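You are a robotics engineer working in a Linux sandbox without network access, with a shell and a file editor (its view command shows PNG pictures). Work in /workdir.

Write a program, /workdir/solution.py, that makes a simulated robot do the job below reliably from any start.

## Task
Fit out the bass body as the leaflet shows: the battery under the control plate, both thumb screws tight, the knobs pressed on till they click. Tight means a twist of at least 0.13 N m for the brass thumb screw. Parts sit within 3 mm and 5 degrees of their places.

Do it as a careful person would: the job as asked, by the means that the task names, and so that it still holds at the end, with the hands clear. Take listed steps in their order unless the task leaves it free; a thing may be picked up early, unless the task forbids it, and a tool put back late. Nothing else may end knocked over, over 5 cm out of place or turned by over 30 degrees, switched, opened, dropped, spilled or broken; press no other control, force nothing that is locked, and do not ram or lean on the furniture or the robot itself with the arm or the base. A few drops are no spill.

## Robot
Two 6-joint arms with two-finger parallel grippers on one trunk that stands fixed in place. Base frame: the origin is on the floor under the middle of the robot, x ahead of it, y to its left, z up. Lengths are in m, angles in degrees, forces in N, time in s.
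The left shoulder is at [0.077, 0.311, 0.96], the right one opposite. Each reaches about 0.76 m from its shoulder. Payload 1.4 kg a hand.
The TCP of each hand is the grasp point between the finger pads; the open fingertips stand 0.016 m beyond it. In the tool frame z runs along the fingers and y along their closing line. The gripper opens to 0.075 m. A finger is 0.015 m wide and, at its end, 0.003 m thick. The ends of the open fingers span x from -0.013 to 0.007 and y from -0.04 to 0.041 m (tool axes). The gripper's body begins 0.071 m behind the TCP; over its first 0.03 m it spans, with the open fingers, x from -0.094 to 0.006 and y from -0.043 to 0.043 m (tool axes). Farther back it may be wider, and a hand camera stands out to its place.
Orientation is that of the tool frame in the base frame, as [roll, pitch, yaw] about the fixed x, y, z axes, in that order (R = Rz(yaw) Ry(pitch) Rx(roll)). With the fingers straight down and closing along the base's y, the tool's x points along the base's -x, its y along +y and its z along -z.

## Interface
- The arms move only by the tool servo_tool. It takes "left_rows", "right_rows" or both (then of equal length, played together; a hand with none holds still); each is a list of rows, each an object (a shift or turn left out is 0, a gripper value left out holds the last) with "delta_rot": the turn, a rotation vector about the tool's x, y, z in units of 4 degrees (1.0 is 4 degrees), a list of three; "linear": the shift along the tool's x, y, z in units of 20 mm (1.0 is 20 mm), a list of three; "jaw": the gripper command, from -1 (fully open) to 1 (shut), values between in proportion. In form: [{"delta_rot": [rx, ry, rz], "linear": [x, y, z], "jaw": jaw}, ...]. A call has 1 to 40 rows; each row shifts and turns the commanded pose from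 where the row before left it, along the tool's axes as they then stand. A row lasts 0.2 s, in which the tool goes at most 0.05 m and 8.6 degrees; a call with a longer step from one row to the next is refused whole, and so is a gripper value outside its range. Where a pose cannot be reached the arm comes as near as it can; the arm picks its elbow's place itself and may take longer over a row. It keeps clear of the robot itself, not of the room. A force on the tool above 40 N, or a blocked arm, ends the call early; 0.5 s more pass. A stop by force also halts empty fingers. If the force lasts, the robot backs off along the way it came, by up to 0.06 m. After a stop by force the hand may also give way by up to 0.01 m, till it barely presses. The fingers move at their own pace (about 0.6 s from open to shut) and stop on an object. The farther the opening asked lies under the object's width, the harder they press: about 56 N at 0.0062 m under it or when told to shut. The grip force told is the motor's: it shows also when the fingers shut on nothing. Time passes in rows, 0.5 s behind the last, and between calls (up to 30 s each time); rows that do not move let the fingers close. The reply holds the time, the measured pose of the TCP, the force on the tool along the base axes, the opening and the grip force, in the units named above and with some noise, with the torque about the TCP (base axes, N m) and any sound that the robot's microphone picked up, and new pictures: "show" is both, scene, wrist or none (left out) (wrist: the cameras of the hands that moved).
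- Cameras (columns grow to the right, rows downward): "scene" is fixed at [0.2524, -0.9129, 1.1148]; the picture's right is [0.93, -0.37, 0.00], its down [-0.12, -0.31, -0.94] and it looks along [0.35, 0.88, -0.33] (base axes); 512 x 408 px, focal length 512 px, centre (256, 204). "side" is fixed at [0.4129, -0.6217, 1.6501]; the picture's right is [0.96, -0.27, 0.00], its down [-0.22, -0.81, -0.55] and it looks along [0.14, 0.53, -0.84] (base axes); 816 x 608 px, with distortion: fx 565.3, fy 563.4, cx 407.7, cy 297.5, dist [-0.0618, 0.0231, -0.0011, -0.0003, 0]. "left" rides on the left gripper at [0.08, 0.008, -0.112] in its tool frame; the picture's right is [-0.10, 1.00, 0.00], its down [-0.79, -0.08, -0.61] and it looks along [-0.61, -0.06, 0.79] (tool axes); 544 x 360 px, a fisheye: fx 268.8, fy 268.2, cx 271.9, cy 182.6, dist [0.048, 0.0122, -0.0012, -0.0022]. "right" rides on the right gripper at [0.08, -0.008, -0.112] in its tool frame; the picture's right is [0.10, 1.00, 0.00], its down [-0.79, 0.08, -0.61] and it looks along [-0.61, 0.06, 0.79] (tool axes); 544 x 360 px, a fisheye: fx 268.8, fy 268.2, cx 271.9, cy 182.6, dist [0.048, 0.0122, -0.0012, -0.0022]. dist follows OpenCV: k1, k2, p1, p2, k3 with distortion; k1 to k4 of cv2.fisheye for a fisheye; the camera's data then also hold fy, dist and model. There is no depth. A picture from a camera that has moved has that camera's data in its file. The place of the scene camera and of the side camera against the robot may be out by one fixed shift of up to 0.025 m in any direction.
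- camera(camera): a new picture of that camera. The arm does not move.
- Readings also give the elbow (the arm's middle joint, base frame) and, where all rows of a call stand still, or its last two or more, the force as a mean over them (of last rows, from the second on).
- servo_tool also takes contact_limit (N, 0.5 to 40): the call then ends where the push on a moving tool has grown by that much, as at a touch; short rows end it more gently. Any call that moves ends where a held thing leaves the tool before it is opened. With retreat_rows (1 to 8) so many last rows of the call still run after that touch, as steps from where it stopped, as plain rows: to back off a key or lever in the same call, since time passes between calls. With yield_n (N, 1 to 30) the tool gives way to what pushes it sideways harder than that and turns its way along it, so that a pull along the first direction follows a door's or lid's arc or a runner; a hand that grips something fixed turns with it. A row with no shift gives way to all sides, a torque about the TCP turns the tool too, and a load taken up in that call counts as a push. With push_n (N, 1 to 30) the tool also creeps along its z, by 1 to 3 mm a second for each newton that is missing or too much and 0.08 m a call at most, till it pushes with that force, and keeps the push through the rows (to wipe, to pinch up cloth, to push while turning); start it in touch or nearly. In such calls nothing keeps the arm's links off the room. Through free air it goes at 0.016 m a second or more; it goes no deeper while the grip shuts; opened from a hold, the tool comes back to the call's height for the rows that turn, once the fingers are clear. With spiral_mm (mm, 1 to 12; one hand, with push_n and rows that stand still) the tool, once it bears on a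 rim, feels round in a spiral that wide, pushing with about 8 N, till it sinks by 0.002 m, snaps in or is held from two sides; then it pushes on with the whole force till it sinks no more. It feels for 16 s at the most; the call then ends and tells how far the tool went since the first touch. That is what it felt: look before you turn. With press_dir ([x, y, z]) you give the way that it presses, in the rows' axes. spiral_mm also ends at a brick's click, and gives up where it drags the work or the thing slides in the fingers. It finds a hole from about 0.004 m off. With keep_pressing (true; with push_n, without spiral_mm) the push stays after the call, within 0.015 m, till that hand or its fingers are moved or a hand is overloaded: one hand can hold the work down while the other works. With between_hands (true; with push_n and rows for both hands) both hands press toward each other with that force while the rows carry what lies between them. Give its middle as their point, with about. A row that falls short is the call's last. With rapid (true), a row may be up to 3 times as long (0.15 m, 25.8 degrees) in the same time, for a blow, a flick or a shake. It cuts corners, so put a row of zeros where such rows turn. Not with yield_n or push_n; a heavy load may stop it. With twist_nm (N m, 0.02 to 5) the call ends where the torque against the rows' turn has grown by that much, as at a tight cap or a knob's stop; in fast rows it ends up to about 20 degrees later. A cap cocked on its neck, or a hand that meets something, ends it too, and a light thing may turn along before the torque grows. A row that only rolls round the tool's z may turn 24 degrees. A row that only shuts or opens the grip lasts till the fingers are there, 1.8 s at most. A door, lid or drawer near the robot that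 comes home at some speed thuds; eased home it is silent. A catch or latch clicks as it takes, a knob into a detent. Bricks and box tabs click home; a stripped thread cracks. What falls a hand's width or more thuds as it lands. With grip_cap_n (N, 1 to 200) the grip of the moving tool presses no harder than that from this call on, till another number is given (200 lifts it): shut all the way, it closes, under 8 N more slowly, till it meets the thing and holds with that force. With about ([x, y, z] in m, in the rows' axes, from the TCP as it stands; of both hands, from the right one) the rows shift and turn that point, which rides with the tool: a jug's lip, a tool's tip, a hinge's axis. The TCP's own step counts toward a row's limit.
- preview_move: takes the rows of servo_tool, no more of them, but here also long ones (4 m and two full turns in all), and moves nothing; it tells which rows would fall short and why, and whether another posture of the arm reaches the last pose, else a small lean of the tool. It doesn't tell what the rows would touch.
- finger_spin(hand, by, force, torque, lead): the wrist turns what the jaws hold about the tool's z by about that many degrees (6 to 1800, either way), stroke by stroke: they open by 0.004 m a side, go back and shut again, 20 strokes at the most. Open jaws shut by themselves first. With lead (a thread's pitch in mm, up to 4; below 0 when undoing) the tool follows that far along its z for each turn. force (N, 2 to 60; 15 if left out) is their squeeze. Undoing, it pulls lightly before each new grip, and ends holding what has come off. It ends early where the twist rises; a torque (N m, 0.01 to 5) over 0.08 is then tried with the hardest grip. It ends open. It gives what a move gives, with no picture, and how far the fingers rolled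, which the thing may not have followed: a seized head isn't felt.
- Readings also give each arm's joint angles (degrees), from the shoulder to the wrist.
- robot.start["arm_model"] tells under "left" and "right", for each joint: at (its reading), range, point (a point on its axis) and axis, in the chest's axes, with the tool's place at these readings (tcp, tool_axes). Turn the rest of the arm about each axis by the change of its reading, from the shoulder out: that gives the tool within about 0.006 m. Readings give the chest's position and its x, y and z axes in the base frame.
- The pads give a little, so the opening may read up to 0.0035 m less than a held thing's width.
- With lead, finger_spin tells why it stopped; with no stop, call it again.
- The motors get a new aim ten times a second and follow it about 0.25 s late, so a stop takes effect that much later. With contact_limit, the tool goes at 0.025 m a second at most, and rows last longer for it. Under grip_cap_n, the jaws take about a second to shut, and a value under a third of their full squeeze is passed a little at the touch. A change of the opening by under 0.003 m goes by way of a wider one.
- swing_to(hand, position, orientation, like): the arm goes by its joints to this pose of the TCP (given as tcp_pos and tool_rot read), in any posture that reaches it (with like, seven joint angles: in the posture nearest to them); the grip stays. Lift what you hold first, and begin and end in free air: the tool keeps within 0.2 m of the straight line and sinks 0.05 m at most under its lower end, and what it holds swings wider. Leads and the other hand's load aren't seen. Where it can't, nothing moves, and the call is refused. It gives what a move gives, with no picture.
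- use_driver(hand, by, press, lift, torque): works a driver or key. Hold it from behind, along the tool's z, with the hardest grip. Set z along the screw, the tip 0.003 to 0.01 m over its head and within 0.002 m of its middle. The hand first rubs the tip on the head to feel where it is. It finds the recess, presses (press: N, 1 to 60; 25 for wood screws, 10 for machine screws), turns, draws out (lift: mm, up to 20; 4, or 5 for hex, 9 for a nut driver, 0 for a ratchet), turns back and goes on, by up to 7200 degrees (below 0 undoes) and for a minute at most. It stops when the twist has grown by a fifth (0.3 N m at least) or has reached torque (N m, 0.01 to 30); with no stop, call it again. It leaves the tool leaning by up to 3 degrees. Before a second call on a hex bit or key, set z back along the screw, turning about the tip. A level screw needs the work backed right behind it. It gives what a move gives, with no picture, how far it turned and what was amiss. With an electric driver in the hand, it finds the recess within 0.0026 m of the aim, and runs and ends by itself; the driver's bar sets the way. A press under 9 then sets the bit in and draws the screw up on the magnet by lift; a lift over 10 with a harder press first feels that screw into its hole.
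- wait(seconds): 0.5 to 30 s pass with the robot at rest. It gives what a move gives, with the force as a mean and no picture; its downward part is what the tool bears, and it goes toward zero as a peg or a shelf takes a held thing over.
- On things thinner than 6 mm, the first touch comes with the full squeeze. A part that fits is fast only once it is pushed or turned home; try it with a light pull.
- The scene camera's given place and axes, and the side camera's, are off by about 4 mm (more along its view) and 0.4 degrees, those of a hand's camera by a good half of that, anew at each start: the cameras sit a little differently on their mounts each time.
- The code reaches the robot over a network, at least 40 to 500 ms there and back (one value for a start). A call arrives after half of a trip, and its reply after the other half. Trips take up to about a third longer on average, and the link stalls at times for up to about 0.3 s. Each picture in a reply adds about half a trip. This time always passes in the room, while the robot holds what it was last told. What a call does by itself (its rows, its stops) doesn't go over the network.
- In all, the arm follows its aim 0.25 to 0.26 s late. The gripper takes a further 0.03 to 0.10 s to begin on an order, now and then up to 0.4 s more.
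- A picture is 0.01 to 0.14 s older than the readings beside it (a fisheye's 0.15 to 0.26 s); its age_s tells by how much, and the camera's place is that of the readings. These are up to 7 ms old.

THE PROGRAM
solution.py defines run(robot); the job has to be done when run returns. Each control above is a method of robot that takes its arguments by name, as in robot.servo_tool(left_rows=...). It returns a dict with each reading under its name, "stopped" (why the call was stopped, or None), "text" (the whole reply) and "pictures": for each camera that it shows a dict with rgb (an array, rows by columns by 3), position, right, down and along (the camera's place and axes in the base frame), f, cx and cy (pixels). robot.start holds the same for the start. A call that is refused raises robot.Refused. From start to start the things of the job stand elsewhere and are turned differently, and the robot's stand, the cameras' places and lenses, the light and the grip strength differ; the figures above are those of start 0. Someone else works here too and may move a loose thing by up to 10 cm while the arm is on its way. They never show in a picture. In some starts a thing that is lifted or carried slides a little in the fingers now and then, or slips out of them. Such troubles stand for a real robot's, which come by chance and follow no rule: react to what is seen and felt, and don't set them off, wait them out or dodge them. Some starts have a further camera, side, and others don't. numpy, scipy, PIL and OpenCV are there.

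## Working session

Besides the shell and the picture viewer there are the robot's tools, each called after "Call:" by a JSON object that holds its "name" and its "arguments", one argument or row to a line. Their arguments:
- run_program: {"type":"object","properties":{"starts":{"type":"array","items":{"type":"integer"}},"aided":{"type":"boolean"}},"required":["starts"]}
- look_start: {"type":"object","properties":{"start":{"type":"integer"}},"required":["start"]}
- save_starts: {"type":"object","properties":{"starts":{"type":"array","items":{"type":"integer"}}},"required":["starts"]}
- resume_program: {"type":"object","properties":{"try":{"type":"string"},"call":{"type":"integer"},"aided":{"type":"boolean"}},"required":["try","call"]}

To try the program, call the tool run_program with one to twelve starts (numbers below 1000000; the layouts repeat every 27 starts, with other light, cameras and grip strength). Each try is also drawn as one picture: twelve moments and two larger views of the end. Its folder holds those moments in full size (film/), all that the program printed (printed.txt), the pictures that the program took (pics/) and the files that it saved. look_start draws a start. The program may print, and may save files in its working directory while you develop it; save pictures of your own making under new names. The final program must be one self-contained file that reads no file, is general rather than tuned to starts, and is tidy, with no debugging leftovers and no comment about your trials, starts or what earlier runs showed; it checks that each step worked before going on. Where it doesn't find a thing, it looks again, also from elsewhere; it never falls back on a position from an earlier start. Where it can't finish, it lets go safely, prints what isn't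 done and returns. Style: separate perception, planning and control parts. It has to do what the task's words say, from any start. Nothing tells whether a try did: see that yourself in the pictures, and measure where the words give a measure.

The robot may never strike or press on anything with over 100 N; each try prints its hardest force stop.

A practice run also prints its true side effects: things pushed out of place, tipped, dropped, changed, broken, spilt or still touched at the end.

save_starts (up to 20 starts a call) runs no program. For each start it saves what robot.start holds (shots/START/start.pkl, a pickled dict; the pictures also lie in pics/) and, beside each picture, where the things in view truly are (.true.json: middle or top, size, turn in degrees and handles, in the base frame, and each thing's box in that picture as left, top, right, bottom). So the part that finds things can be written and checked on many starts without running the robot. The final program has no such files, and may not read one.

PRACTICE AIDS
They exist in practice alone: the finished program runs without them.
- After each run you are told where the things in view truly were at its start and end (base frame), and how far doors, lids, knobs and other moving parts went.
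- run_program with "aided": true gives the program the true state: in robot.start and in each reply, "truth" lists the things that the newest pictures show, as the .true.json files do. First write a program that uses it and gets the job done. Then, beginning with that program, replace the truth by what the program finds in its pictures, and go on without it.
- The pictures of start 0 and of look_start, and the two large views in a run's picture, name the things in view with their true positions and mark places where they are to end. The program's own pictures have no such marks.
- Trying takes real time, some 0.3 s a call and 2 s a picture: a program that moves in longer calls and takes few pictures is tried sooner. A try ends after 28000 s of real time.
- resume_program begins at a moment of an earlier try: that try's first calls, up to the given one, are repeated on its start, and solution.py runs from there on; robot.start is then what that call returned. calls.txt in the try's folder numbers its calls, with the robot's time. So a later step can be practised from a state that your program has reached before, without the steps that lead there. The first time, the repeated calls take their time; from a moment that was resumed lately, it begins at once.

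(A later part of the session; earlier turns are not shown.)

Call:
{"name": "run_program", "arguments": {
  "starts": [61,88,47,74,116,143,38,51,39,46,52,53],
  "aided": true
}}

```text
start 61: the program ran to its end; ended at 714 s after 404 calls; force stops 0; side effects: none; picture: runs/022_start61/film.png
truly, at the start (base frame, m): sunburst bass body middle [0.603, -0.055, 0.749], turned 0.0 degrees; long black pickup middle [0.745, 0.182, 0.732], turned -173.0 degrees; short cream pickup middle [0.525, 0.226, 0.737], turned -78.0 degrees; short cream pickup middle [0.475, 0.286, 0.737], turned -112.0 degrees; brass saddle middle [0.37, 0.167, 0.727], turned -62.0 degrees; brass saddle middle [0.501, 0.395, 0.728], turned -49.0 degrees; brass saddle middle [0.362, 0.24, 0.727], turned -120.0 degrees; brass saddle middle [0.403, 0.347, 0.727], turned 160.0 degrees; rosewood thumb rest middle [0.538, -0.503, 0.728], turned -18.0 degrees; blue block battery middle [0.519, -0.294, 0.733], turned 160.0 degrees; control plate middle [0.663, -0.347, 0.742], turned -90.0 degrees; brass thumb screw middle [0.345, -0.313, 0.73], turned 49.0 degrees; brass thumb screw middle [0.398, -0.421, 0.735], turned 97.0 degrees; black control knob middle [0.742, -0.335, 0.729], turned 102.0 degrees; black control knob middle [0.591, -0.366, 0.734], turned 155.0 degrees; black control knob middle [0.448, -0.299, 0.734], turned 116.0 degrees
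truly, at the end (base frame, m): sunburst bass body middle [0.601, -0.057, 0.749], turned -1.0 degrees; long black pickup middle [0.745, 0.182, 0.732], turned -173.0 degrees; short cream pickup middle [0.525, 0.226, 0.737], turned -78.0 degrees; short cream pickup middle [0.475, 0.286, 0.737], turned -112.0 degrees; brass saddle middle [0.37, 0.167, 0.727], turned -62.0 degrees; brass saddle middle [0.501, 0.395, 0.728], turned -49.0 degrees; brass saddle middle [0.362, 0.24, 0.727], turned -120.0 degrees; brass saddle middle [0.403, 0.347, 0.727], turned 160.0 degrees; rosewood thumb rest middle [0.538, -0.503, 0.728], turned -18.0 degrees; blue block battery middle [0.519, -0.294, 0.733], turned 160.0 degrees; control plate middle [0.46, -0.135, 0.766], turned -1.0 degrees; brass thumb screw middle [0.345, -0.313, 0.73], turned 49.0 degrees; brass thumb screw middle [0.533, -0.136, 0.77], turned -4.0 degrees; black control knob middle [0.742, -0.335, 0.729], turned 102.0 degrees; black control knob middle [0.591, -0.366, 0.734], turned 155.0 degrees; black control knob middle [0.448, -0.299, 0.734], turned 116.0 degrees
control plate fitted
thumb screw it doesn't go into its seat
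thumb screw it doesn't go into its seat
thumb screw fitted
NOT DONE: 4 x saddle, 2 x cream pickup, 1 x long pickup, 1 x thumb rest, 1 x battery, 1 x thumb screw, 3 x knob
404 calls, cpu 27 s, wall 909 s

start 88: the program ran to its end; ended at 443 s after 226 calls; force stops 0; side effects: none; picture: runs/022_start88/film.png
truly, at the start (base frame, m): sunburst bass body middle [0.603, -0.055, 0.749], turned 0.0 degrees; long black pickup middle [0.745, 0.182, 0.732], turned -173.0 degrees; short cream pickup middle [0.525, 0.226, 0.737], turned -78.0 degrees; short cream pickup middle [0.475, 0.286, 0.737], turned -112.0 degrees; brass saddle middle [0.37, 0.167, 0.727], turned -62.0 degrees; brass saddle middle [0.501, 0.395, 0.728], turned -49.0 degrees; brass saddle middle [0.362, 0.24, 0.727], turned -120.0 degrees; brass saddle middle [0.403, 0.347, 0.727], turned 160.0 degrees; rosewood thumb rest middle [0.538, -0.503, 0.728], turned -18.0 degrees; blue block battery middle [0.519, -0.294, 0.733], turned 160.0 degrees; control plate middle [0.663, -0.347, 0.742], turned -90.0 degrees; brass thumb screw middle [0.345, -0.313, 0.73], turned 49.0 degrees; brass thumb screw middle [0.398, -0.421, 0.735], turned 97.0 degrees; black control knob middle [0.742, -0.335, 0.729], turned 102.0 degrees; black control knob middle [0.591, -0.366, 0.734], turned 155.0 degrees; black control knob middle [0.448, -0.299, 0.734], turned 116.0 degrees
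truly, at the end (base frame, m): sunburst bass body middle [0.603, -0.055, 0.749], turned 0.0 degrees; long black pickup middle [0.745, 0.182, 0.732], turned -173.0 degrees; short cream pickup middle [0.525, 0.226, 0.737], turned -78.0 degrees; short cream pickup middle [0.475, 0.286, 0.737], turned -112.0 degrees; brass saddle middle [0.37, 0.167, 0.727], turned -62.0 degrees; brass saddle middle [0.501, 0.395, 0.728], turned -49.0 degrees; brass saddle middle [0.362, 0.24, 0.727], turned -120.0 degrees; brass saddle middle [0.403, 0.347, 0.727], turned 160.0 degrees; rosewood thumb rest middle [0.538, -0.503, 0.728], turned -18.0 degrees; blue block battery middle [0.519, -0.294, 0.733], turned 160.0 degrees; control plate middle [0.462, -0.135, 0.766], turned 0.0 degrees; brass thumb screw middle [0.345, -0.313, 0.73], turned 49.0 degrees; brass thumb screw middle [0.536, -0.135, 0.77], turned 10.0 degrees; black control knob middle [0.742, -0.335, 0.729], turned 102.0 degrees; black control knob middle [0.591, -0.366, 0.734], turned 155.0 degrees; black control knob middle [0.448, -0.299, 0.734], turned 116.0 degrees
control plate fitted
thumb screw it doesn't go into its seat
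thumb screw fitted
NOT DONE: 4 x saddle, 2 x cream pickup, 1 x long pickup, 1 x thumb rest, 1 x battery, 1 x thumb screw, 3 x knob
226 calls, cpu 22 s, wall 557 s

start 47: the program ran to its end; ended at 322 s after 119 calls; force stops 0; side effects: none; picture: runs/022_start47/film.png
truly, at the start (base frame, m): sunburst bass body middle [0.456, 0.088, 0.749], turned -2.0 degrees; long black pickup middle [0.41, 0.412, 0.737], turned 5.0 degrees; short cream pickup middle [0.304, 0.359, 0.737], turned -60.0 degrees; short cream pickup middle [0.664, 0.34, 0.732], turned -47.0 degrees; brass saddle middle [0.46, 0.362, 0.732], turned -123.0 degrees; brass saddle middle [0.206, 0.377, 0.727], turned 7.0 degrees; brass saddle middle [0.505, 0.449, 0.732], turned -91.0 degrees; brass saddle middle [0.269, 0.496, 0.727], turned -135.0 degrees; rosewood thumb rest middle [0.6, -0.108, 0.728], turned 4.0 degrees; blue block battery middle [0.496, -0.35, 0.728], turned -179.0 degrees; control plate middle [0.578, -0.244, 0.735], turned 85.0 degrees; brass thumb screw middle [0.409, -0.15, 0.735], turned 149.0 degrees; brass thumb screw middle [0.283, -0.344, 0.73], turned 38.0 degrees; black control knob middle [0.423, -0.363, 0.729], turned -41.0 degrees; black control knob middle [0.185, -0.208, 0.729], turned 151.0 degrees; black control knob middle [0.356, -0.134, 0.734], turned 127.0 degrees
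truly, at the end (base frame, m): sunburst bass body middle [0.456, 0.088, 0.749], turned -2.0 degrees; long black pickup middle [0.41, 0.412, 0.737], turned 5.0 degrees; short cream pickup middle [0.304, 0.359, 0.737], turned -60.0 degrees; short cream pickup middle [0.664, 0.34, 0.732], turned -47.0 degrees; brass saddle middle [0.46, 0.362, 0.732], turned -123.0 degrees; brass saddle middle [0.206, 0.377, 0.727], turned 7.0 degrees; brass saddle middle [0.505, 0.449, 0.732], turned -91.0 degrees; brass saddle middle [0.269, 0.496, 0.727], turned -135.0 degrees; rosewood thumb rest middle [0.6, -0.108, 0.728], turned 4.0 degrees; blue block battery middle [0.496, -0.35, 0.728], turned -179.0 degrees; control plate middle [0.312, 0.012, 0.766], turned 178.0 degrees; brass thumb screw middle [0.409, -0.15, 0.735], turned 149.0 degrees; brass thumb screw middle [0.283, -0.344, 0.73], turned 38.0 degrees; black control knob middle [0.35, 0.011, 0.776], turned -140.0 degrees; black control knob middle [0.184, -0.217, 0.729], turned 177.0 degrees; black control knob middle [0.356, -0.134, 0.734], turned 127.0 degrees
control plate fitted
knob the fingers didn't get hold of it
knob fitted
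NOT DONE: 4 x saddle, 2 x cream pickup, 1 x long pickup, 1 x thumb rest, 1 x battery, 2 x thumb screw, 2 x knob
119 calls, cpu 32 s, wall 355 s

start 74: the program ran to its end; ended at 767 s after 201 calls; force stops 0; side effects: band tee is still touched; picture: runs/022_start74/film.png
truly, at the start (base frame, m): sunburst bass body middle [0.456, 0.088, 0.749], turned -2.0 degrees; long black pickup middle [0.41, 0.412, 0.737], turned 5.0 degrees; short cream pickup middle [0.304, 0.359, 0.737], turned -60.0 degrees; short cream pickup middle [0.664, 0.34, 0.732], turned -47.0 degrees; brass saddle middle [0.46, 0.362, 0.732], turned -123.0 degrees; brass saddle middle [0.206, 0.377, 0.727], turned 7.0 degrees; brass saddle middle [0.505, 0.449, 0.732], turned -91.0 degrees; brass saddle middle [0.269, 0.496, 0.727], turned -135.0 degrees; rosewood thumb rest middle [0.6, -0.108, 0.728], turned 4.0 degrees; blue block battery middle [0.496, -0.35, 0.728], turned -179.0 degrees; control plate middle [0.578, -0.244, 0.735], turned 85.0 degrees; brass thumb screw middle [0.409, -0.15, 0.735], turned 149.0 degrees; brass thumb screw middle [0.283, -0.344, 0.73], turned 38.0 degrees; black control knob middle [0.423, -0.363, 0.729], turned -41.0 degrees; black control knob middle [0.185, -0.208, 0.729], turned 151.0 degrees; black control knob middle [0.356, -0.134, 0.734], turned 127.0 degrees
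truly, at the end (base frame, m): sunburst bass body middle [0.456, 0.088, 0.749], turned -2.0 degrees; long black pickup middle [0.41, 0.412, 0.737], turned 5.0 degrees; short cream pickup middle [0.304, 0.359, 0.737], turned -60.0 degrees; short cream pickup middle [0.664, 0.34, 0.732], turned -47.0 degrees; brass saddle middle [0.46, 0.362, 0.732], turned -123.0 degrees; brass saddle middle [0.206, 0.377, 0.727], turned 7.0 degrees; brass saddle middle [0.505, 0.449, 0.732], turned -91.0 degrees; brass saddle middle [0.269, 0.496, 0.727], turned -135.0 degrees; rosewood thumb rest middle [0.6, -0.108, 0.728], turned 4.0 degrees; blue block battery middle [0.496, -0.35, 0.728], turned -179.0 degrees; control plate middle [0.313, 0.013, 0.766], turned 178.0 degrees; brass thumb screw middle [0.409, -0.15, 0.735], turned 149.0 degrees; brass thumb screw middle [0.283, -0.344, 0.73], turned 38.0 degrees; black control knob middle [0.423, -0.363, 0.729], turned -41.0 degrees; black control knob middle [0.185, -0.208, 0.729], turned 151.0 degrees; black control knob middle [0.356, -0.134, 0.734], turned 127.0 degrees
control plate stopped in row 1 (right hand): the held thing left the tool; the commanded pose is now the measured one
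                              abs(parts.index(part) - seats.index(seat))))
ValueError: min() iterable argument is empty

201 calls, cpu 151 s, wall 857 s

start 116: the program ran to its end; ended at 1454 s after 758 calls; force stops 0; side effects: none; picture: runs/022_start116/film.png
truly, at the start (base frame, m): sunburst bass body middle [0.603, -0.005, 0.749], turned 0.0 degrees; long black pickup middle [0.777, 0.228, 0.732], turned 175.0 degrees; short cream pickup middle [0.567, 0.274, 0.737], turned 147.0 degrees; short cream pickup middle [0.366, 0.2, 0.732], turned 89.0 degrees; brass saddle middle [0.496, 0.236, 0.732], turned 110.0 degrees; brass saddle middle [0.339, 0.312, 0.727], turned -166.0 degrees; brass saddle middle [0.37, 0.25, 0.727], turned -83.0 degrees; brass saddle middle [0.457, 0.277, 0.732], turned -84.0 degrees; rosewood thumb rest middle [0.338, -0.304, 0.728], turned 112.0 degrees; blue block battery middle [0.516, -0.451, 0.728], turned 24.0 degrees; control plate middle [0.648, -0.303, 0.742], turned -91.0 degrees; brass thumb screw middle [0.47, -0.189, 0.73], turned 0.0 degrees; brass thumb screw middle [0.447, -0.346, 0.735], turned -47.0 degrees; black control knob middle [0.397, -0.257, 0.734], turned -157.0 degrees; black control knob middle [0.529, -0.333, 0.734], turned 82.0 degrees; black control knob middle [0.736, -0.335, 0.729], turned 41.0 degrees
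truly, at the end (base frame, m): sunburst bass body middle [0.603, -0.005, 0.749], turned 0.0 degrees; long black pickup middle [0.428, 0.445, 0.73], turned -13.0 degrees; short cream pickup middle [0.563, 0.27, 0.737], turned 147.0 degrees; short cream pickup middle [0.366, 0.2, 0.732], turned 89.0 degrees; brass saddle middle [0.492, 0.232, 0.732], turned 110.0 degrees; brass saddle middle [0.339, 0.312, 0.727], turned -166.0 degrees; brass saddle middle [0.37, 0.25, 0.727], turned -83.0 degrees; brass saddle middle [0.453, 0.273, 0.732], turned -84.0 degrees; rosewood thumb rest middle [0.546, 0.084, 0.77], turned 180.0 degrees; blue block battery middle [0.516, -0.451, 0.728], turned 24.0 degrees; control plate middle [0.648, -0.303, 0.742], turned -91.0 degrees; brass thumb screw middle [0.47, -0.189, 0.73], turned 0.0 degrees; brass thumb screw middle [0.447, -0.346, 0.735], turned -47.0 degrees; black control knob middle [0.397, -0.257, 0.734], turned -157.0 degrees; black control knob middle [0.529, -0.333, 0.734], turned 82.0 degrees; black control knob middle [0.736, -0.335, 0.729], turned 41.0 degrees
long pickup it isn't where it was seen
long pickup the fingers didn't get hold of it
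long pickup stopped in row 4 (left hand): the held thing left the tool; the commanded pose is now the measured one
long pickup it needs too many grasps
long pickup it needs too many grasps
long pickup it needs too many grasps
thumb rest fitted
NOT DONE: 4 x saddle, 2 x cream pickup, 1 x long pickup, 1 x battery, 1 x control plate, 2 x thumb screw, 3 x knob
758 calls, cpu 134 s, wall 1410 s

start 143: the program ran to its end; ended at 366 s after 159 calls; force stops 0; side effects: none; picture: runs/022_start143/film.png
truly, at the start (base frame, m): sunburst bass body middle [0.603, -0.005, 0.749], turned 0.0 degrees; long black pickup middle [0.777, 0.228, 0.732], turned 175.0 degrees; short cream pickup middle [0.567, 0.274, 0.737], turned 147.0 degrees; short cream pickup middle [0.366, 0.2, 0.732], turned 89.0 degrees; brass saddle middle [0.496, 0.236, 0.732], turned 110.0 degrees; brass saddle middle [0.339, 0.312, 0.727], turned -166.0 degrees; brass saddle middle [0.37, 0.25, 0.727], turned -83.0 degrees; brass saddle middle [0.457, 0.277, 0.732], turned -84.0 degrees; rosewood thumb rest middle [0.338, -0.304, 0.728], turned 112.0 degrees; blue block battery middle [0.516, -0.451, 0.728], turned 24.0 degrees; control plate middle [0.648, -0.303, 0.742], turned -91.0 degrees; brass thumb screw middle [0.47, -0.189, 0.73], turned 0.0 degrees; brass thumb screw middle [0.447, -0.346, 0.735], turned -47.0 degrees; black control knob middle [0.397, -0.257, 0.734], turned -157.0 degrees; black control knob middle [0.529, -0.333, 0.734], turned 82.0 degrees; black control knob middle [0.736, -0.335, 0.729], turned 41.0 degrees
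truly, at the end (base frame, m): sunburst bass body middle [0.603, -0.005, 0.749], turned 0.0 degrees; long black pickup middle [0.485, -0.001, 0.762], turned 0.0 degrees; short cream pickup middle [0.556, 0.275, 0.737], turned 146.0 degrees; short cream pickup middle [0.366, 0.2, 0.732], turned 89.0 degrees; brass saddle middle [0.485, 0.238, 0.732], turned 109.0 degrees; brass saddle middle [0.339, 0.312, 0.727], turned -166.0 degrees; brass saddle middle [0.37, 0.25, 0.727], turned -83.0 degrees; brass saddle middle [0.446, 0.28, 0.732], turned -85.0 degrees; rosewood thumb rest middle [0.546, 0.085, 0.77], turned -180.0 degrees; blue block battery middle [0.516, -0.451, 0.728], turned 24.0 degrees; control plate middle [0.648, -0.303, 0.742], turned -91.0 degrees; brass thumb screw middle [0.47, -0.189, 0.73], turned 0.0 degrees; brass thumb screw middle [0.447, -0.346, 0.735], turned -47.0 degrees; black control knob middle [0.397, -0.257, 0.734], turned -157.0 degrees; black control knob middle [0.529, -0.333, 0.734], turned 82.0 degrees; black control knob middle [0.736, -0.335, 0.729], turned 41.0 degrees
long pickup fitted
thumb rest fitted
NOT DONE: 4 x saddle, 2 x cream pickup, 1 x battery, 1 x control plate, 2 x thumb screw, 3 x knob
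159 calls, cpu 26 s, wall 379 s

start 38: the program ran to its end; ended at 515 s after 247 calls; force stops 0; side effects: none; picture: runs/022_start38/film.png
truly, at the start (base frame, m): sunburst bass body middle [0.553, -0.005, 0.749], turned 0.0 degrees; long black pickup middle [0.478, 0.235, 0.737], turned -60.0 degrees; short cream pickup middle [0.325, 0.302, 0.732], turned 115.0 degrees; short cream pickup middle [0.705, 0.221, 0.732], turned 26.0 degrees; brass saddle middle [0.571, 0.411, 0.727], turned -12.0 degrees; brass saddle middle [0.325, 0.217, 0.727], turned 107.0 degrees; brass saddle middle [0.435, 0.452, 0.728], turned 161.0 degrees; brass saddle middle [0.725, 0.31, 0.727], turned 34.0 degrees; rosewood thumb rest middle [0.598, -0.437, 0.728], turned 163.0 degrees; blue block battery middle [0.296, -0.253, 0.728], turned -69.0 degrees; control plate middle [0.704, -0.27, 0.734], turned 70.0 degrees; brass thumb screw middle [0.495, -0.339, 0.735], turned 73.0 degrees; brass thumb screw middle [0.45, -0.224, 0.735], turned -34.0 degrees; black control knob middle [0.374, -0.349, 0.734], turned 67.0 degrees; black control knob middle [0.537, -0.411, 0.729], turned -166.0 degrees; black control knob middle [0.518, -0.455, 0.729], turned -156.0 degrees
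truly, at the end (base frame, m): sunburst bass body middle [0.553, -0.005, 0.749], turned 0.0 degrees; long black pickup middle [0.436, 0.0, 0.767], turned 180.0 degrees; short cream pickup middle [0.325, 0.302, 0.732], turned 115.0 degrees; short cream pickup middle [0.559, -0.021, 0.762], turned 0.0 degrees; brass saddle middle [0.571, 0.411, 0.727], turned -12.0 degrees; brass saddle middle [0.325, 0.217, 0.727], turned 107.0 degrees; brass saddle middle [0.435, 0.452, 0.728], turned 161.0 degrees; brass saddle middle [0.369, -0.029, 0.772], turned -180.0 degrees; rosewood thumb rest middle [0.598, -0.437, 0.728], turned 163.0 degrees; blue block battery middle [0.296, -0.253, 0.728], turned -69.0 degrees; control plate middle [0.704, -0.27, 0.734], turned 70.0 degrees; brass thumb screw middle [0.495, -0.339, 0.735], turned 73.0 degrees; brass thumb screw middle [0.45, -0.224, 0.735], turned -34.0 degrees; black control knob middle [0.374, -0.349, 0.734], turned 67.0 degrees; black control knob middle [0.537, -0.411, 0.729], turned -166.0 degrees; black control knob middle [0.518, -0.455, 0.729], turned -156.0 degrees
saddle it doesn't sit in its seat
saddle stopped in row 4 (right hand): the held thing left the tool; the commanded pose is now the measured one
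saddle fitted
cream pickup it doesn't sit in its seat
cream pickup fitted
long pickup fitted
NOT DONE: 3 x saddle, 1 x cream pickup, 1 x thumb rest, 1 x battery, 1 x control plate, 2 x thumb screw, 3 x knob
247 calls, cpu 42 s, wall 542 s

start 51: the program ran to its end; ended at 676 s after 264 calls; force stops 0; side effects: none; picture: runs/022_start51/film.png
truly, at the start (base frame, m): sunburst bass body middle [0.517, 0.049, 0.749], turned 0.0 degrees; long black pickup middle [0.446, 0.351, 0.737], turned 100.0 degrees; short cream pickup middle [0.339, 0.463, 0.732], turned -111.0 degrees; short cream pickup middle [0.272, 0.353, 0.732], turned 148.0 degrees; brass saddle middle [0.279, 0.271, 0.727], turned -108.0 degrees; brass saddle middle [0.342, 0.352, 0.732], turned 134.0 degrees; brass saddle middle [0.649, 0.34, 0.727], turned -70.0 degrees; brass saddle middle [0.611, 0.261, 0.727], turned -40.0 degrees; rosewood thumb rest middle [0.628, -0.174, 0.728], turned -102.0 degrees; blue block battery middle [0.244, -0.309, 0.728], turned -48.0 degrees; control plate middle [0.557, -0.245, 0.742], turned -90.0 degrees; brass thumb screw middle [0.244, -0.227, 0.73], turned -71.0 degrees; brass thumb screw middle [0.536, -0.401, 0.73], turned -1.0 degrees; black control knob middle [0.638, -0.278, 0.729], turned 176.0 degrees; black control knob middle [0.39, -0.193, 0.734], turned -134.0 degrees; black control knob middle [0.46, -0.208, 0.734], turned 136.0 degrees
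truly, at the end (base frame, m): sunburst bass body middle [0.517, 0.049, 0.749], turned 0.0 degrees; long black pickup middle [0.4, 0.052, 0.767], turned 0.0 degrees; short cream pickup middle [0.339, 0.463, 0.732], turned -111.0 degrees; short cream pickup middle [0.491, 0.074, 0.762], turned 0.0 degrees; brass saddle middle [0.333, 0.081, 0.772], turned -180.0 degrees; brass saddle middle [0.342, 0.352, 0.732], turned 134.0 degrees; brass saddle middle [0.649, 0.34, 0.727], turned -70.0 degrees; brass saddle middle [0.611, 0.261, 0.727], turned -40.0 degrees; rosewood thumb rest middle [0.628, -0.174, 0.728], turned -102.0 degrees; blue block battery middle [0.244, -0.309, 0.728], turned -48.0 degrees; control plate middle [0.557, -0.245, 0.742], turned -90.0 degrees; brass thumb screw middle [0.244, -0.227, 0.73], turned -71.0 degrees; brass thumb screw middle [0.536, -0.401, 0.73], turned -1.0 degrees; black control knob middle [0.638, -0.278, 0.729], turned 176.0 degrees; black control knob middle [0.39, -0.193, 0.734], turned -134.0 degrees; black control knob middle [0.46, -0.208, 0.734], turned 136.0 degrees
saddle it doesn't sit in its seat
saddle fitted
cream pickup it doesn't sit in its seat
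cream pickup fitted
long pickup it doesn't sit in its seat
long pickup stopped in row 7 (left hand): the held thing left the tool; the commanded pose is now the measured one
long pickup the fingers didn't get hold of it
long pickup no grasp brings it to its seat
long pickup no grasp brings it to its seat
long pickup no grasp brings it to its seat
NOT DONE: 3 x saddle, 1 x cream pickup, 1 x long pickup, 1 x thumb rest, 1 x battery, 1 x control plate, 2 x thumb screw, 3 x knob
264 calls, cpu 92 s, wall 705 s

start 39: the program ran to its end; ended at 397 s after 159 calls; force stops 0; side effects: none; picture: runs/022_start39/film.png
truly, at the start (base frame, m): sunburst bass body middle [0.51, 0.036, 0.749], turned -2.0 degrees; long black pickup middle [0.292, 0.448, 0.732], turned -100.0 degrees; short cream pickup middle [0.45, 0.358, 0.737], turned -59.0 degrees; short cream pickup middle [0.282, 0.366, 0.732], turned -66.0 degrees; brass saddle middle [0.425, 0.279, 0.732], turned 47.0 degrees; brass saddle middle [0.676, 0.239, 0.727], turned 92.0 degrees; brass saddle middle [0.26, 0.303, 0.727], turned -61.0 degrees; brass saddle middle [0.385, 0.292, 0.732], turned -116.0 degrees; rosewood thumb rest middle [0.555, -0.376, 0.728], turned -3.0 degrees; blue block battery middle [0.633, -0.185, 0.728], turned -94.0 degrees; control plate middle [0.563, -0.247, 0.742], turned -90.0 degrees; brass thumb screw middle [0.429, -0.247, 0.735], turned 118.0 degrees; brass thumb screw middle [0.629, -0.316, 0.73], turned 152.0 degrees; black control knob middle [0.372, -0.384, 0.729], turned -103.0 degrees; black control knob middle [0.251, -0.174, 0.729], turned -9.0 degrees; black control knob middle [0.458, -0.324, 0.734], turned 168.0 degrees
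truly, at the end (base frame, m): sunburst bass body middle [0.51, 0.036, 0.749], turned -2.0 degrees; long black pickup middle [0.292, 0.448, 0.732], turned -100.0 degrees; short cream pickup middle [0.45, 0.358, 0.737], turned -59.0 degrees; short cream pickup middle [0.282, 0.366, 0.732], turned -66.0 degrees; brass saddle middle [0.425, 0.279, 0.732], turned 47.0 degrees; brass saddle middle [0.676, 0.239, 0.727], turned 92.0 degrees; brass saddle middle [0.26, 0.303, 0.727], turned -61.0 degrees; brass saddle middle [0.385, 0.292, 0.732], turned -116.0 degrees; rosewood thumb rest middle [0.456, 0.127, 0.77], turned 179.0 degrees; blue block battery middle [0.362, -0.038, 0.74], turned -3.0 degrees; control plate middle [0.359, -0.037, 0.772], turned 176.0 degrees; brass thumb screw middle [0.429, -0.247, 0.735], turned 118.0 degrees; brass thumb screw middle [0.629, -0.316, 0.73], turned 152.0 degrees; black control knob middle [0.372, -0.384, 0.729], turned -103.0 degrees; black control knob middle [0.251, -0.174, 0.729], turned -9.0 degrees; black control knob middle [0.458, -0.324, 0.734], turned 168.0 degrees
thumb rest it doesn't sit in its seat
thumb rest fitted
battery fitted
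control plate it is no longer where it was
control plate fitted
NOT DONE: 4 x saddle, 2 x cream pickup, 1 x long pickup, 2 x thumb screw, 3 x knob
159 calls, cpu 37 s, wall 432 s

start 46: the program ran to its end; ended at 790 s after 351 calls; force stops 0; side effects: none; picture: runs/022_start46/film.png
truly, at the start (base frame, m): sunburst bass body middle [0.502, -0.114, 0.749], turned -1.0 degrees; long black pickup middle [0.536, 0.21, 0.737], turned 177.0 degrees; short cream pickup middle [0.456, 0.129, 0.737], turned -20.0 degrees; short cream pickup middle [0.5, 0.319, 0.732], turned 4.0 degrees; brass saddle middle [0.706, 0.103, 0.727], turned -89.0 degrees; brass saddle middle [0.259, 0.177, 0.727], turned 116.0 degrees; brass saddle middle [0.277, 0.317, 0.727], turned 164.0 degrees; brass saddle middle [0.387, 0.159, 0.732], turned -16.0 degrees; rosewood thumb rest middle [0.243, -0.357, 0.728], turned 58.0 degrees; blue block battery middle [0.661, -0.428, 0.728], turned -13.0 degrees; control plate middle [0.563, -0.397, 0.742], turned -90.0 degrees; brass thumb screw middle [0.43, -0.442, 0.735], turned -17.0 degrees; brass thumb screw middle [0.364, -0.452, 0.735], turned 145.0 degrees; black control knob middle [0.5, -0.473, 0.734], turned 0.0 degrees; black control knob middle [0.458, -0.371, 0.734], turned 47.0 degrees; black control knob middle [0.361, -0.539, 0.729], turned 138.0 degrees
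truly, at the end (base frame, m): sunburst bass body middle [0.502, -0.114, 0.749], turned -1.0 degrees; long black pickup middle [0.536, 0.21, 0.737], turned 177.0 degrees; short cream pickup middle [0.456, 0.129, 0.737], turned -20.0 degrees; short cream pickup middle [0.5, 0.319, 0.732], turned 4.0 degrees; brass saddle middle [0.706, 0.103, 0.727], turned -89.0 degrees; brass saddle middle [0.259, 0.177, 0.727], turned 116.0 degrees; brass saddle middle [0.277, 0.317, 0.727], turned 164.0 degrees; brass saddle middle [0.387, 0.159, 0.732], turned -16.0 degrees; rosewood thumb rest middle [0.447, -0.024, 0.77], turned -1.0 degrees; blue block battery middle [0.358, -0.19, 0.736], turned -2.0 degrees; control plate middle [0.359, -0.191, 0.765], turned -2.0 degrees; brass thumb screw middle [0.43, -0.442, 0.735], turned -17.0 degrees; brass thumb screw middle [0.364, -0.452, 0.735], turned 145.0 degrees; black control knob middle [0.5, -0.473, 0.734], turned 0.0 degrees; black control knob middle [0.458, -0.371, 0.734], turned 47.0 degrees; black control knob middle [0.361, -0.539, 0.729], turned 138.0 degrees
thumb rest it doesn't sit in its seat
thumb rest it is no longer where it was
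thumb rest fitted
battery it doesn't sit in its seat
battery fitted
control plate stopped in row 2 (right hand): the held thing left the tool; the commanded pose is now the measured one
control plate it doesn't sit in its seat
control plate fitted
NOT DONE: 4 x saddle, 2 x cream pickup, 1 x long pickup, 2 x thumb screw, 3 x knob
351 calls, cpu 65 s, wall 815 s

start 52: the program ran to its end; ended at 398 s after 192 calls; force stops 0; side effects: none; picture: runs/022_start52/film.png
truly, at the start (base frame, m): sunburst bass body middle [0.55, 0.012, 0.749], turned 0.0 degrees; long black pickup middle [0.441, 0.248, 0.737], turned -115.0 degrees; short cream pickup middle [0.531, 0.277, 0.737], turned 163.0 degrees; short cream pickup middle [0.396, 0.396, 0.732], turned 20.0 degrees; brass saddle middle [0.476, 0.414, 0.727], turned 168.0 degrees; brass saddle middle [0.296, 0.227, 0.727], turned -163.0 degrees; brass saddle middle [0.522, 0.342, 0.732], turned 93.0 degrees; brass saddle middle [0.596, 0.408, 0.727], turned 115.0 degrees; rosewood thumb rest middle [0.405, -0.46, 0.728], turned -30.0 degrees; blue block battery middle [0.533, -0.252, 0.733], turned -90.0 degrees; control plate middle [0.613, -0.297, 0.742], turned -90.0 degrees; brass thumb screw middle [0.323, -0.187, 0.73], turned 41.0 degrees; brass thumb screw middle [0.298, -0.287, 0.73], turned 32.0 degrees; black control knob middle [0.378, -0.293, 0.734], turned -79.0 degrees; black control knob middle [0.433, -0.348, 0.734], turned -138.0 degrees; black control knob middle [0.473, -0.426, 0.729], turned 160.0 degrees
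truly, at the end (base frame, m): sunburst bass body middle [0.55, 0.012, 0.749], turned 0.0 degrees; long black pickup middle [0.441, 0.248, 0.737], turned -115.0 degrees; short cream pickup middle [0.531, 0.277, 0.737], turned 163.0 degrees; short cream pickup middle [0.396, 0.396, 0.732], turned 20.0 degrees; brass saddle middle [0.476, 0.414, 0.727], turned 168.0 degrees; brass saddle middle [0.296, 0.227, 0.727], turned -163.0 degrees; brass saddle middle [0.522, 0.342, 0.732], turned 93.0 degrees; brass saddle middle [0.596, 0.408, 0.727], turned 115.0 degrees; rosewood thumb rest middle [0.405, -0.46, 0.728], turned -30.0 degrees; blue block battery middle [0.533, -0.252, 0.733], turned -90.0 degrees; control plate middle [0.407, -0.067, 0.765], turned -1.0 degrees; brass thumb screw middle [0.482, -0.067, 0.77], turned 140.0 degrees; brass thumb screw middle [0.298, -0.287, 0.73], turned 32.0 degrees; black control knob middle [0.378, -0.293, 0.734], turned -79.0 degrees; black control knob middle [0.433, -0.348, 0.734], turned -138.0 degrees; black control knob middle [0.445, -0.067, 0.776], turned 155.0 degrees
control plate fitted
thumb screw it doesn't sit in its seat
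thumb screw fitted
knob it doesn't click
knob fitted
NOT DONE: 4 x saddle, 2 x cream pickup, 1 x long pickup, 1 x thumb rest, 1 x battery, 1 x thumb screw, 2 x knob
192 calls, cpu 31 s, wall 461 s

start 53: the program ran to its end; ended at 392 s after 155 calls; force stops 0; side effects: none; picture: runs/022_start53/film.png
truly, at the start (base frame, m): sunburst bass body middle [0.56, -0.064, 0.749], turned 2.0 degrees; long black pickup middle [0.714, 0.166, 0.732], turned 63.0 degrees; short cream pickup middle [0.304, 0.207, 0.732], turned 94.0 degrees; short cream pickup middle [0.552, 0.239, 0.737], turned 111.0 degrees; brass saddle middle [0.71, 0.235, 0.727], turned 124.0 degrees; brass saddle middle [0.597, 0.376, 0.727], turned -31.0 degrees; brass saddle middle [0.538, 0.383, 0.727], turned -142.0 degrees; brass saddle middle [0.588, 0.178, 0.732], turned 161.0 degrees; rosewood thumb rest middle [0.715, -0.285, 0.728], turned 159.0 degrees; blue block battery middle [0.415, -0.467, 0.728], turned 4.0 degrees; control plate middle [0.613, -0.347, 0.742], turned -90.0 degrees; brass thumb screw middle [0.302, -0.319, 0.73], turned 24.0 degrees; brass thumb screw middle [0.513, -0.277, 0.735], turned -10.0 degrees; black control knob middle [0.304, -0.428, 0.729], turned 85.0 degrees; black control knob middle [0.447, -0.275, 0.734], turned -153.0 degrees; black control knob middle [0.539, -0.509, 0.729], turned 61.0 degrees
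truly, at the end (base frame, m): sunburst bass body middle [0.56, -0.064, 0.749], turned 2.0 degrees; long black pickup middle [0.714, 0.166, 0.732], turned 63.0 degrees; short cream pickup middle [0.304, 0.207, 0.732], turned 94.0 degrees; short cream pickup middle [0.552, 0.239, 0.737], turned 111.0 degrees; brass saddle middle [0.71, 0.235, 0.727], turned 124.0 degrees; brass saddle middle [0.597, 0.376, 0.727], turned -31.0 degrees; brass saddle middle [0.538, 0.383, 0.727], turned -142.0 degrees; brass saddle middle [0.588, 0.178, 0.732], turned 161.0 degrees; rosewood thumb rest middle [0.715, -0.285, 0.728], turned 159.0 degrees; blue block battery middle [0.415, -0.467, 0.728], turned 4.0 degrees; control plate middle [0.421, -0.149, 0.766], turned 2.0 degrees; brass thumb screw middle [0.302, -0.319, 0.73], turned 24.0 degrees; brass thumb screw middle [0.52, -0.129, 0.772], turned -159.0 degrees; black control knob middle [0.304, -0.428, 0.729], turned 85.0 degrees; black control knob middle [0.459, -0.148, 0.776], turned 119.0 degrees; black control knob middle [0.365, -0.522, 0.729], turned 31.0 degrees
control plate fitted
thumb screw fitted
knob it is no longer where it was
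knob it isn't where it was seen
knob it doesn't click
knob fitted
NOT DONE: 4 x saddle, 2 x cream pickup, 1 x long pickup, 1 x thumb rest, 1 x battery, 1 x thumb screw, 2 x knob
155 calls, cpu 27 s, wall 409 s
```

```bash
cd /workdir; cp -r src src_022
N=90000 W=200 ./tt 022 74 '.' | grep -v " descend" | head -50;  N=90000 W=160 ./tt 022 74 '.' | tail -12
```

```text
5 look r 153/154 | MOVED [329.9 97.6 -3.9 0. 0. 0. 0. 0. 0. ]
7 look r 151/160 | 151/160 24/189 | MOVED [-7.4 -0.9 0.2 0. 0. 0. 0. 0. 0. ]
9 look r 168/170 | 168/170 19/66 | 
11 look r 110/112 | 111/112 118/121 | MOVED [0.5 -0.5 -0.2 0. 0. 0. 383. -196. -0.7]
13 look r 189/189 124/124 | 
15 look r 93/101 153/153 | 
17 look r 87/88 158/171 | 
19 look r 0/0 34/38 | 
21 look r 175/175 104/108 | 
23 look r 171/173 122/123 | 
23 SURVEY right None [324.2 97.3 -1.7] [385.1 -196.1 0.2] battery(482,-348,728 y-177 t0 s0.96) knob(410,-361,729 y0 t0 s0.73) rest(588,-105,727 y4 t0 s0.99) screw(395,-148,734 y0 t0 s0.85) knob(342,-1
26 look l 189/189 143/149 | 189/189 142/149 60/62 | MOVED [7. -1.5 -0.5 0. 0. 0. 5.9 -1.7 -0.5]
28 look l 177/180 56/64 | 177/180 56/65 29/135 | 
30 look l 68/68 0/0 | 68/68 0/0 121/142 | MOVED [-1.4 0.8 0.3 390.6 377.3 0.3 -0.6 0.9 0.3]
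32 look l 71/91 103/107 0/0 | 
34 look l 0/0 144/147 0/0 | 
36 look l 95/99 83/105 99/126 | 
38 look l 0/0 20/23 0/0 | 
40 look l 34/68 76/77 47/63 | 
42 look l 128/129 98/118 102/147 | 
42 SURVEY left None [329.5 97.8 -1.8] [389.4 380. 0.2] long(400,410,736 y5 t0 s0.91) cream(659,343,731 y133 t0 s0.81) saddle(451,362,732 y57 t0 s0.98) saddle(196,377,727 y8 t0 s0.94) saddle(496,449,73
42 == inspect plate(563,-243,737 y85 t2 s0.80)
46 look r 0/0 0/0 63/64 | 
48 look r 13/14 12/17 59/62 | 
48 found plate(571,-242,735 y85 t1 s0.85) TRUE [-1. -0.4 -0.3] yaw+0 tilt2 z0.735
48 PICK plate r seat 0 w6 r0.52 t-6 j6:94 m16 > r0.40 t-6 j6:47 m37 [0. 0. 13.5] [304.1 14.9 765. ]
50 look r 0/0 0/0 69/70 | 
50 confirm True [0.66, 0.9] [-0.1 0.4 0. -0.8 0. -0.1] TRUE [-0.7 -0.8 -0.3] yaw+0 tilt2 z0.735
62 lift True 14.0 gap 4.7>4.7
62 gripped 4.7 59.1
64 look r 77/78 75/92 116/156 | 
64 hold [-1.7 0.4 0.3 0. 0.6 0.1] TRUE [1.4 -0.5 0.2] yaw+0 tilt0 z0.797
69 push [0.9 1. 5.2] [0.4, -0.4, 1.3] gap0.2
70 ! servo_tool {'stopped': 'stopped in row 1 (right hand): the held thing left the tool; the commanded pose is now the measured one', 'stopped in row 1 (right hand)': 'the held thing left the tool; t
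70 PRINT control plate stopped in row 1 (right hand): the held thing left the tool; the commanded pose is now the measured one
72 look r 50/82 45/46 96/97 | MOVED [0.4 5.4 -0.1 -1.3 -1.1 -0.1 -0.1 -1.7 0.1]
74 look r 31/88 33/36 169/171 | 
76 look r 71/121 83/115 137/137 | 
78 look r 0/0 33/59 133/136 | 
80 look r 97/143 69/102 8/11 | 
82 look r 48/76 72/91 81/81 | 
84 look r 35/61 13/18 149/149 | 
86 look r 28/77 0/0 81/88 | 
88 look r 0/0 0/0 68/81 | 
91 look l 27/76 0/0 76/121 | 
93 look l 109/157 0/0 15/27 | 
95 look l 68/113 18/19 0/1 | 
98 look r 29/40 0/0 131/133 | 
100 look r 1/21 70/101 129/129 | 
103 look l 69/126 61/61 55/66 | 
 job.run()
 ~~~~~~~^^
 File "solution.py", line 2337, in xrun
 if L==20: one(j,PLATE); one(j,KNOB,(.18,-.2)); return
 ~~~^^^^^^^^^
 File "solution.py", line 2330, in one
 j.fit_one(kind); print(kind.name,'fitted'); return
 ~~~~~~~~~^^^^^^
 File "solution.py", line 2108, in fit_one
 part = min(parts, key=lambda part: (-min(part.score, 0), not self.world.is_on_body(part),
 abs(parts.index(part) - seats.index(seat))))
ValueError: min() iterable argument is empty
```

```bash
cd /workdir; N=90000 W=170 ./tt 022 116 '.' | grep -v "look\| draw" | head -75;  N=90000 W=190 ./tt 022 47 '.' | grep -A14 -m1 "inspect knob"
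```

```text
23 SURVEY right None [490.5 -1.9 -0.3] [538.8 -303.6 -0.9] screw(453,-353,732 y106 t52 s0.78) rest(342,-305,727 y112 t0 s0.98) knob(402,-258,734 y0 t0 s0.73) screw(475,-1
42 SURVEY left None [490.3 -0. -0.1] [553.7 278.7 -0.1] saddle(500,235,732 y109 t0 s0.92) saddle(343,311,727 y13 t0 s0.95) saddle(462,276,732 y97 t0 s0.94) saddle(375,250
42 == inspect long(783,228,732 y174 t0 s0.96)
47 fit long 1.08/1.00 [0. -0. -0. 0. -0.1 0. ] 1.07/1.00 [0.1 0. -0. -0.1 -0.4 -0.2] TRUE [0.2 0.4 -0.5] yaw+0 tilt0 z0.732
47 found long(783,227,732 y174 t0 s0.94) TRUE [0.2 0.4 -0.5] yaw+0 tilt0 z0.732
47 PUSH l r0.73 t65 j6:94 m11 [-83.6 8.4 -0. ]
53 descend [0.6 -0.2 0.9] trim [-0.1 -2.3 -1.9]
64 gone [-82.8 9. -0. ]
64 == inspect long(700,236,732 y174 t0 s0.94)
69 fit long 1.09/1.00 [0.3 -0.1 -0.2 0. -0.5 0.2] 1.08/1.00 [0.4 -0.1 -0.3 -0. -1.2 0.4] TRUE [0.2 0.6 0.8] yaw-11 tilt90 z0.730
69 found long(733,234,729 y-4 t91 s0.84) TRUE [0.2 0.6 0.8] yaw-11 tilt90 z0.730
69 PUSH l r0.68 t45 j6:96 m16 [-39.8 3.9 -0. ]
75 descend [0. -0.4 0.5] trim [-0.7 0.7 -5.4]
90 gone [-34.4 3.6 -0. ]
90 == inspect long(699,238,729 y-4 t91 s0.84)
95 PRINT long pickup it isn't where it was seen
97 == inspect long(697,238,729 y50 t90 s0.65)
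102 fit long 0.83/1.00 [-0.3 0.1 0.2 0. -0.1 0. ] 0.84/1.00 [-0.3 0.1 0.2 0.1 -0.1 0.1] TRUE [1.8 -0.9 -0.1] yaw-15 tilt90 z0.730
102 found long(696,239,730 y15 t90 s0.61) TRUE [1.8 -0.9 -0.1] yaw-15 tilt90 z0.730
102 PICK long l seat None pinch w65 r0.63 t51 j6:35 m24 > r0.41 t50 j6:95 m22 [-7.8 -28.9 3.5] [430. 452. 729.7]
104 confirm True [1.0, 0.69] [-1.5 2.8 -0. -0.5 0. -0.7] TRUE [3.2 -3.9 -0.1] yaw+26 tilt90 z0.730
108 descend [-0. 0.3 -0.3] trim [-0.5 0.1 -3.3]
110 lift False 16.1 gap 0.1>0.1
111 PRINT long pickup the fingers didn't get hold of it
111 == inspect long(694,242,730 y-26 t90 s0.61)
116 fit long 0.78/1.00 [-0.4 0.4 0.2 -0.2 -0.2 -0.1] 0.78/1.00 [-0.7 0.6 0.3 -0.3 -0.8 -0.1] TRUE [0.9 -0.2 0.5] yaw+43 tilt90 z0.730
116 found long(712,211,729 y-42 t90 s0.54) TRUE [0.9 -0.2 0.5] yaw+43 tilt90 z0.730
116 PICK long l seat None pinch w51 r0.66 t53 j6:43 m12 > r0.42 t53 j6:-38 m42 [-8.4 25.2 -0.9] [430. 450. 729.7]
118 confirm True [1.0, 0.66] [-0.9 1.6 0.3 0.1 -0. 0.1] TRUE [1.6 -1.8 0.1] yaw+35 tilt90 z0.730
122 descend [-0.2 -0.1 -0.5] trim [-1.5 -1.3 -4.5]
124 ! servo_tool {'stopped': 'stopped in row 4 (left hand): the held thing left the tool; the commanded pose is now the measured one', 'stopped in row 4 (left hand)': 'th
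125 PRINT long pickup stopped in row 4 (left hand): the held thing left the tool; the commanded pose is now the measured one
125 == inspect long(712,213,729 y-34 t90 s0.54)
130 fit long 0.93/1.00 [-0.6 0.3 0.4 0.3 -0.1 0.3] 0.94/1.00 [-1. 0.4 0.7 0.4 -0.2 0.5] TRUE [2.4 -0.8 -0.9] yaw-26 tilt90 z0.730
130 found long(709,207,730 y43 t90 s0.70) TRUE [2.4 -0.8 -0.9] yaw-26 tilt90 z0.730
130 PICK long l seat None pinch w65 r0.64 t51 j6:17 m19 > r0.37 t51 j6:-39 m30 [-9.2 -28.1 -2.7] [430. 450. 729.7]
132 confirm True [1.0, 0.77] [-0.6 3. -0.2 -0.4 -0. 0.1] TRUE [3. -4. -0.6] yaw+6 tilt90 z0.730
146 descend [1.4 -0.2 1.9] trim [-0.4 -0.1 -2.9]
148 lift True 10.3 gap 24.3>24.0
149 gripped 23.2 50.8
154 descend [3.2 0.2 2.5] trim [5.1 2.6 3.6]
155 push [8.1 2.9 7.5] [-1.2, -1.4, 2.2] gap23.2
158 == inspect long(438,453,729 y-69 t89 s0.70)
163 fit long 0.68/1.00 [0.1 0.1 0.9 0. 0.1 0.1] 0.79/1.00 [0.5 1. 2. -0.5 0.9 0. ] TRUE [0.6 -0.6 -1.4] yaw+2 tilt90 z0.730
163 found long(435,481,731 y98 t90 s0.64) TRUE [0.6 -0.6 -1.4] yaw+2 tilt90 z0.730
163 PICK long l seat None pinch w30 r0.42 t17 j6:-24 m65 > r0.40 t17 j6:-55 m60 [-9.1 7.2 -0.3] [432. 446. 729.7]
165 confirm True [1.0, 0.78] [0.6 1.1 -0.2 -0.1 -0. 0.3] TRUE [-0. -1.7 -1.2] yaw+4 tilt90 z0.730
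169 descend [0.9 0.3 1. ] trim [-0.7 1.7 -2. ]
171 lift True 15.8 gap 24.1>23.8
172 gripped 23.4 51.2
177 descend [0.2 0.6 0.6] trim [1.2 0.9 0.9]
178 push [0.4 0.2 4.8] [-0.5, 0.0, 2.6] gap23.4
181 == inspect long(432,446,729 y0 t89 s0.64)
186 fit long 0.84/1.00 [0. 0. -0.1 -0. 0.6 0. ] 0.80/1.00 [-0.1 -0. 0. 0.1 2.6 -0.1] TRUE [1.6 -3.3 1.5] yaw-23 tilt90 z0.730
186 found long(429,448,728 y-173 t88 s0.70) TRUE [1.6 -3.3 1.5] yaw-23 tilt90 z0.730
186 PICK long l seat None pinch w30 r0.40 t-2 j6:-56 m43 > r0.40 t-1 j6:-39 m43 [-5.6 1.1 -1.6] [432. 446. 729.7]
188 confirm True [1.0, 0.91] [0. -0.2 0.3 0.2 -0.1 0.3] TRUE [1.6 -3. 1.1] yaw-13 tilt90 z0.730
192 descend [-0.6 0.2 0.4] trim [-0.1 -0.1 -1.4]
194 lift True 17.6 gap 24.1>23.8
195 gripped 23.3 52.1
200 descend [0.3 -0. 0.6] trim [1.4 -2.8 -0.7]
201 push [0.5 0.3 2.1] [-0.1, 1.4, 1.2] gap23.3
204 == inspect long(432,446,729 y150 t89 s0.70)
209 fit long 0.80/1.00 [0.1 0.1 -0.5 -0.1 0.5 0. ] 0.79/1.00 [0.1 0. -0.8 -0.2 1.7 -0. ] TRUE [0.7 -2.7 2.4] yaw-20 tilt90 z0.730
209 found long(433,447,727 y174 t88 s0.71) TRUE [0.7 -2.7 2.4] yaw-20 tilt90 z0.730
209 PICK long l seat None pinch w30 r0.40 t2 j6:-37 m46 > r0.40 t3 j6:-41 m49 [-7.2 4.2 0.7] [432. 446. 729.7]
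211 confirm True [1.0, 1.05] [-0.4 0. 0.2 -0.1 -0.3 0.3] TRUE [1.2 -2.4 2.2] yaw-23 tilt90 z0.730
215 descend [0.2 -1. 0.6] trim [-1.6 -0.7 -2.6]
217 lift True 17.2 gap 23.8>23.8
218 gripped 23.5 51.9
223 descend [0.1 -0.1 -1.4] trim [-0. 1.1 -1.4]
224 push [0.1 -0.1 1.3] [-1.3, -0.6, 1.0] gap23.5
227 == inspect long(432,445,729 y160 t89 s0.71)
232 fit long 0.87/1.00 [0. 0. -0.2 0.1 0.5 0. ] 0.83/1.00 [-0. -0.1 -0.2 0. 1.7 -0.1] TRUE [0.6 -2.5 1.6] yaw-1 tilt90 z0.730
232 found long(431,446,728 y161 t88 s0.73) TRUE [0.6 -2.5 1.6] yaw-1 tilt90 z0.730
70 == inspect knob(170,-206,729 y0 t0 s0.75)
73 look r 50/50 0/8 47/49 | 
75 look r 50/50 1/8 44/49 | 
75 fit knob 0.92/1.00 [0.1 0. -0. -0.1 0.2 -0.1] 0.92/1.00 [0.1 0.1 0.7 0.2 2.2 -0.6] TRUE [1.1 -0.8 -0.2] yaw+152 tilt0 z0.729
75 found knob(176,-206,729 y-1 t0 s0.81) TRUE [1.1 -0.8 -0.2] yaw+152 tilt0 z0.729
75 PICK knob r seat None pinch w37 r0.17 t-35 j6:-12 m41 > r0.46 t-34 j6:-82 m25 [12.5 4.9 8.1] [504. -420. 729.5]
77 look r 0/0 0/0 47/50 | 
77 confirm True [1.0, 0.91] [-0.7 0.1 0. -0. 0.1 0.3] TRUE [1.7 -1. -0.2] yaw+152 tilt0 z0.729
81 descend [-0.7 -0.5 0.9] trim [0.3 0.2 -1.6]
83 lift False 21.6 gap 0.2>0.2
84 PRINT knob the fingers didn't get hold of it
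84 == inspect knob(415,-362,729 y0 t0 s0.73)
87 look r 0/0 0/0 79/87 | 
89 look r 73/83 20/99 69/129 | 74/83 21/99 70/129 | 75/83 21/100 67/129 | 
89 fit knob 0.95/1.00 [0. 0. -0. 0. 0.1 -0.2] 0.90/1.00 [0.7 0. -0.6 2.3 1.2 -0.1] TRUE [0.5 -1.2 -1. ] yaw-38 tilt0 z0.729
```

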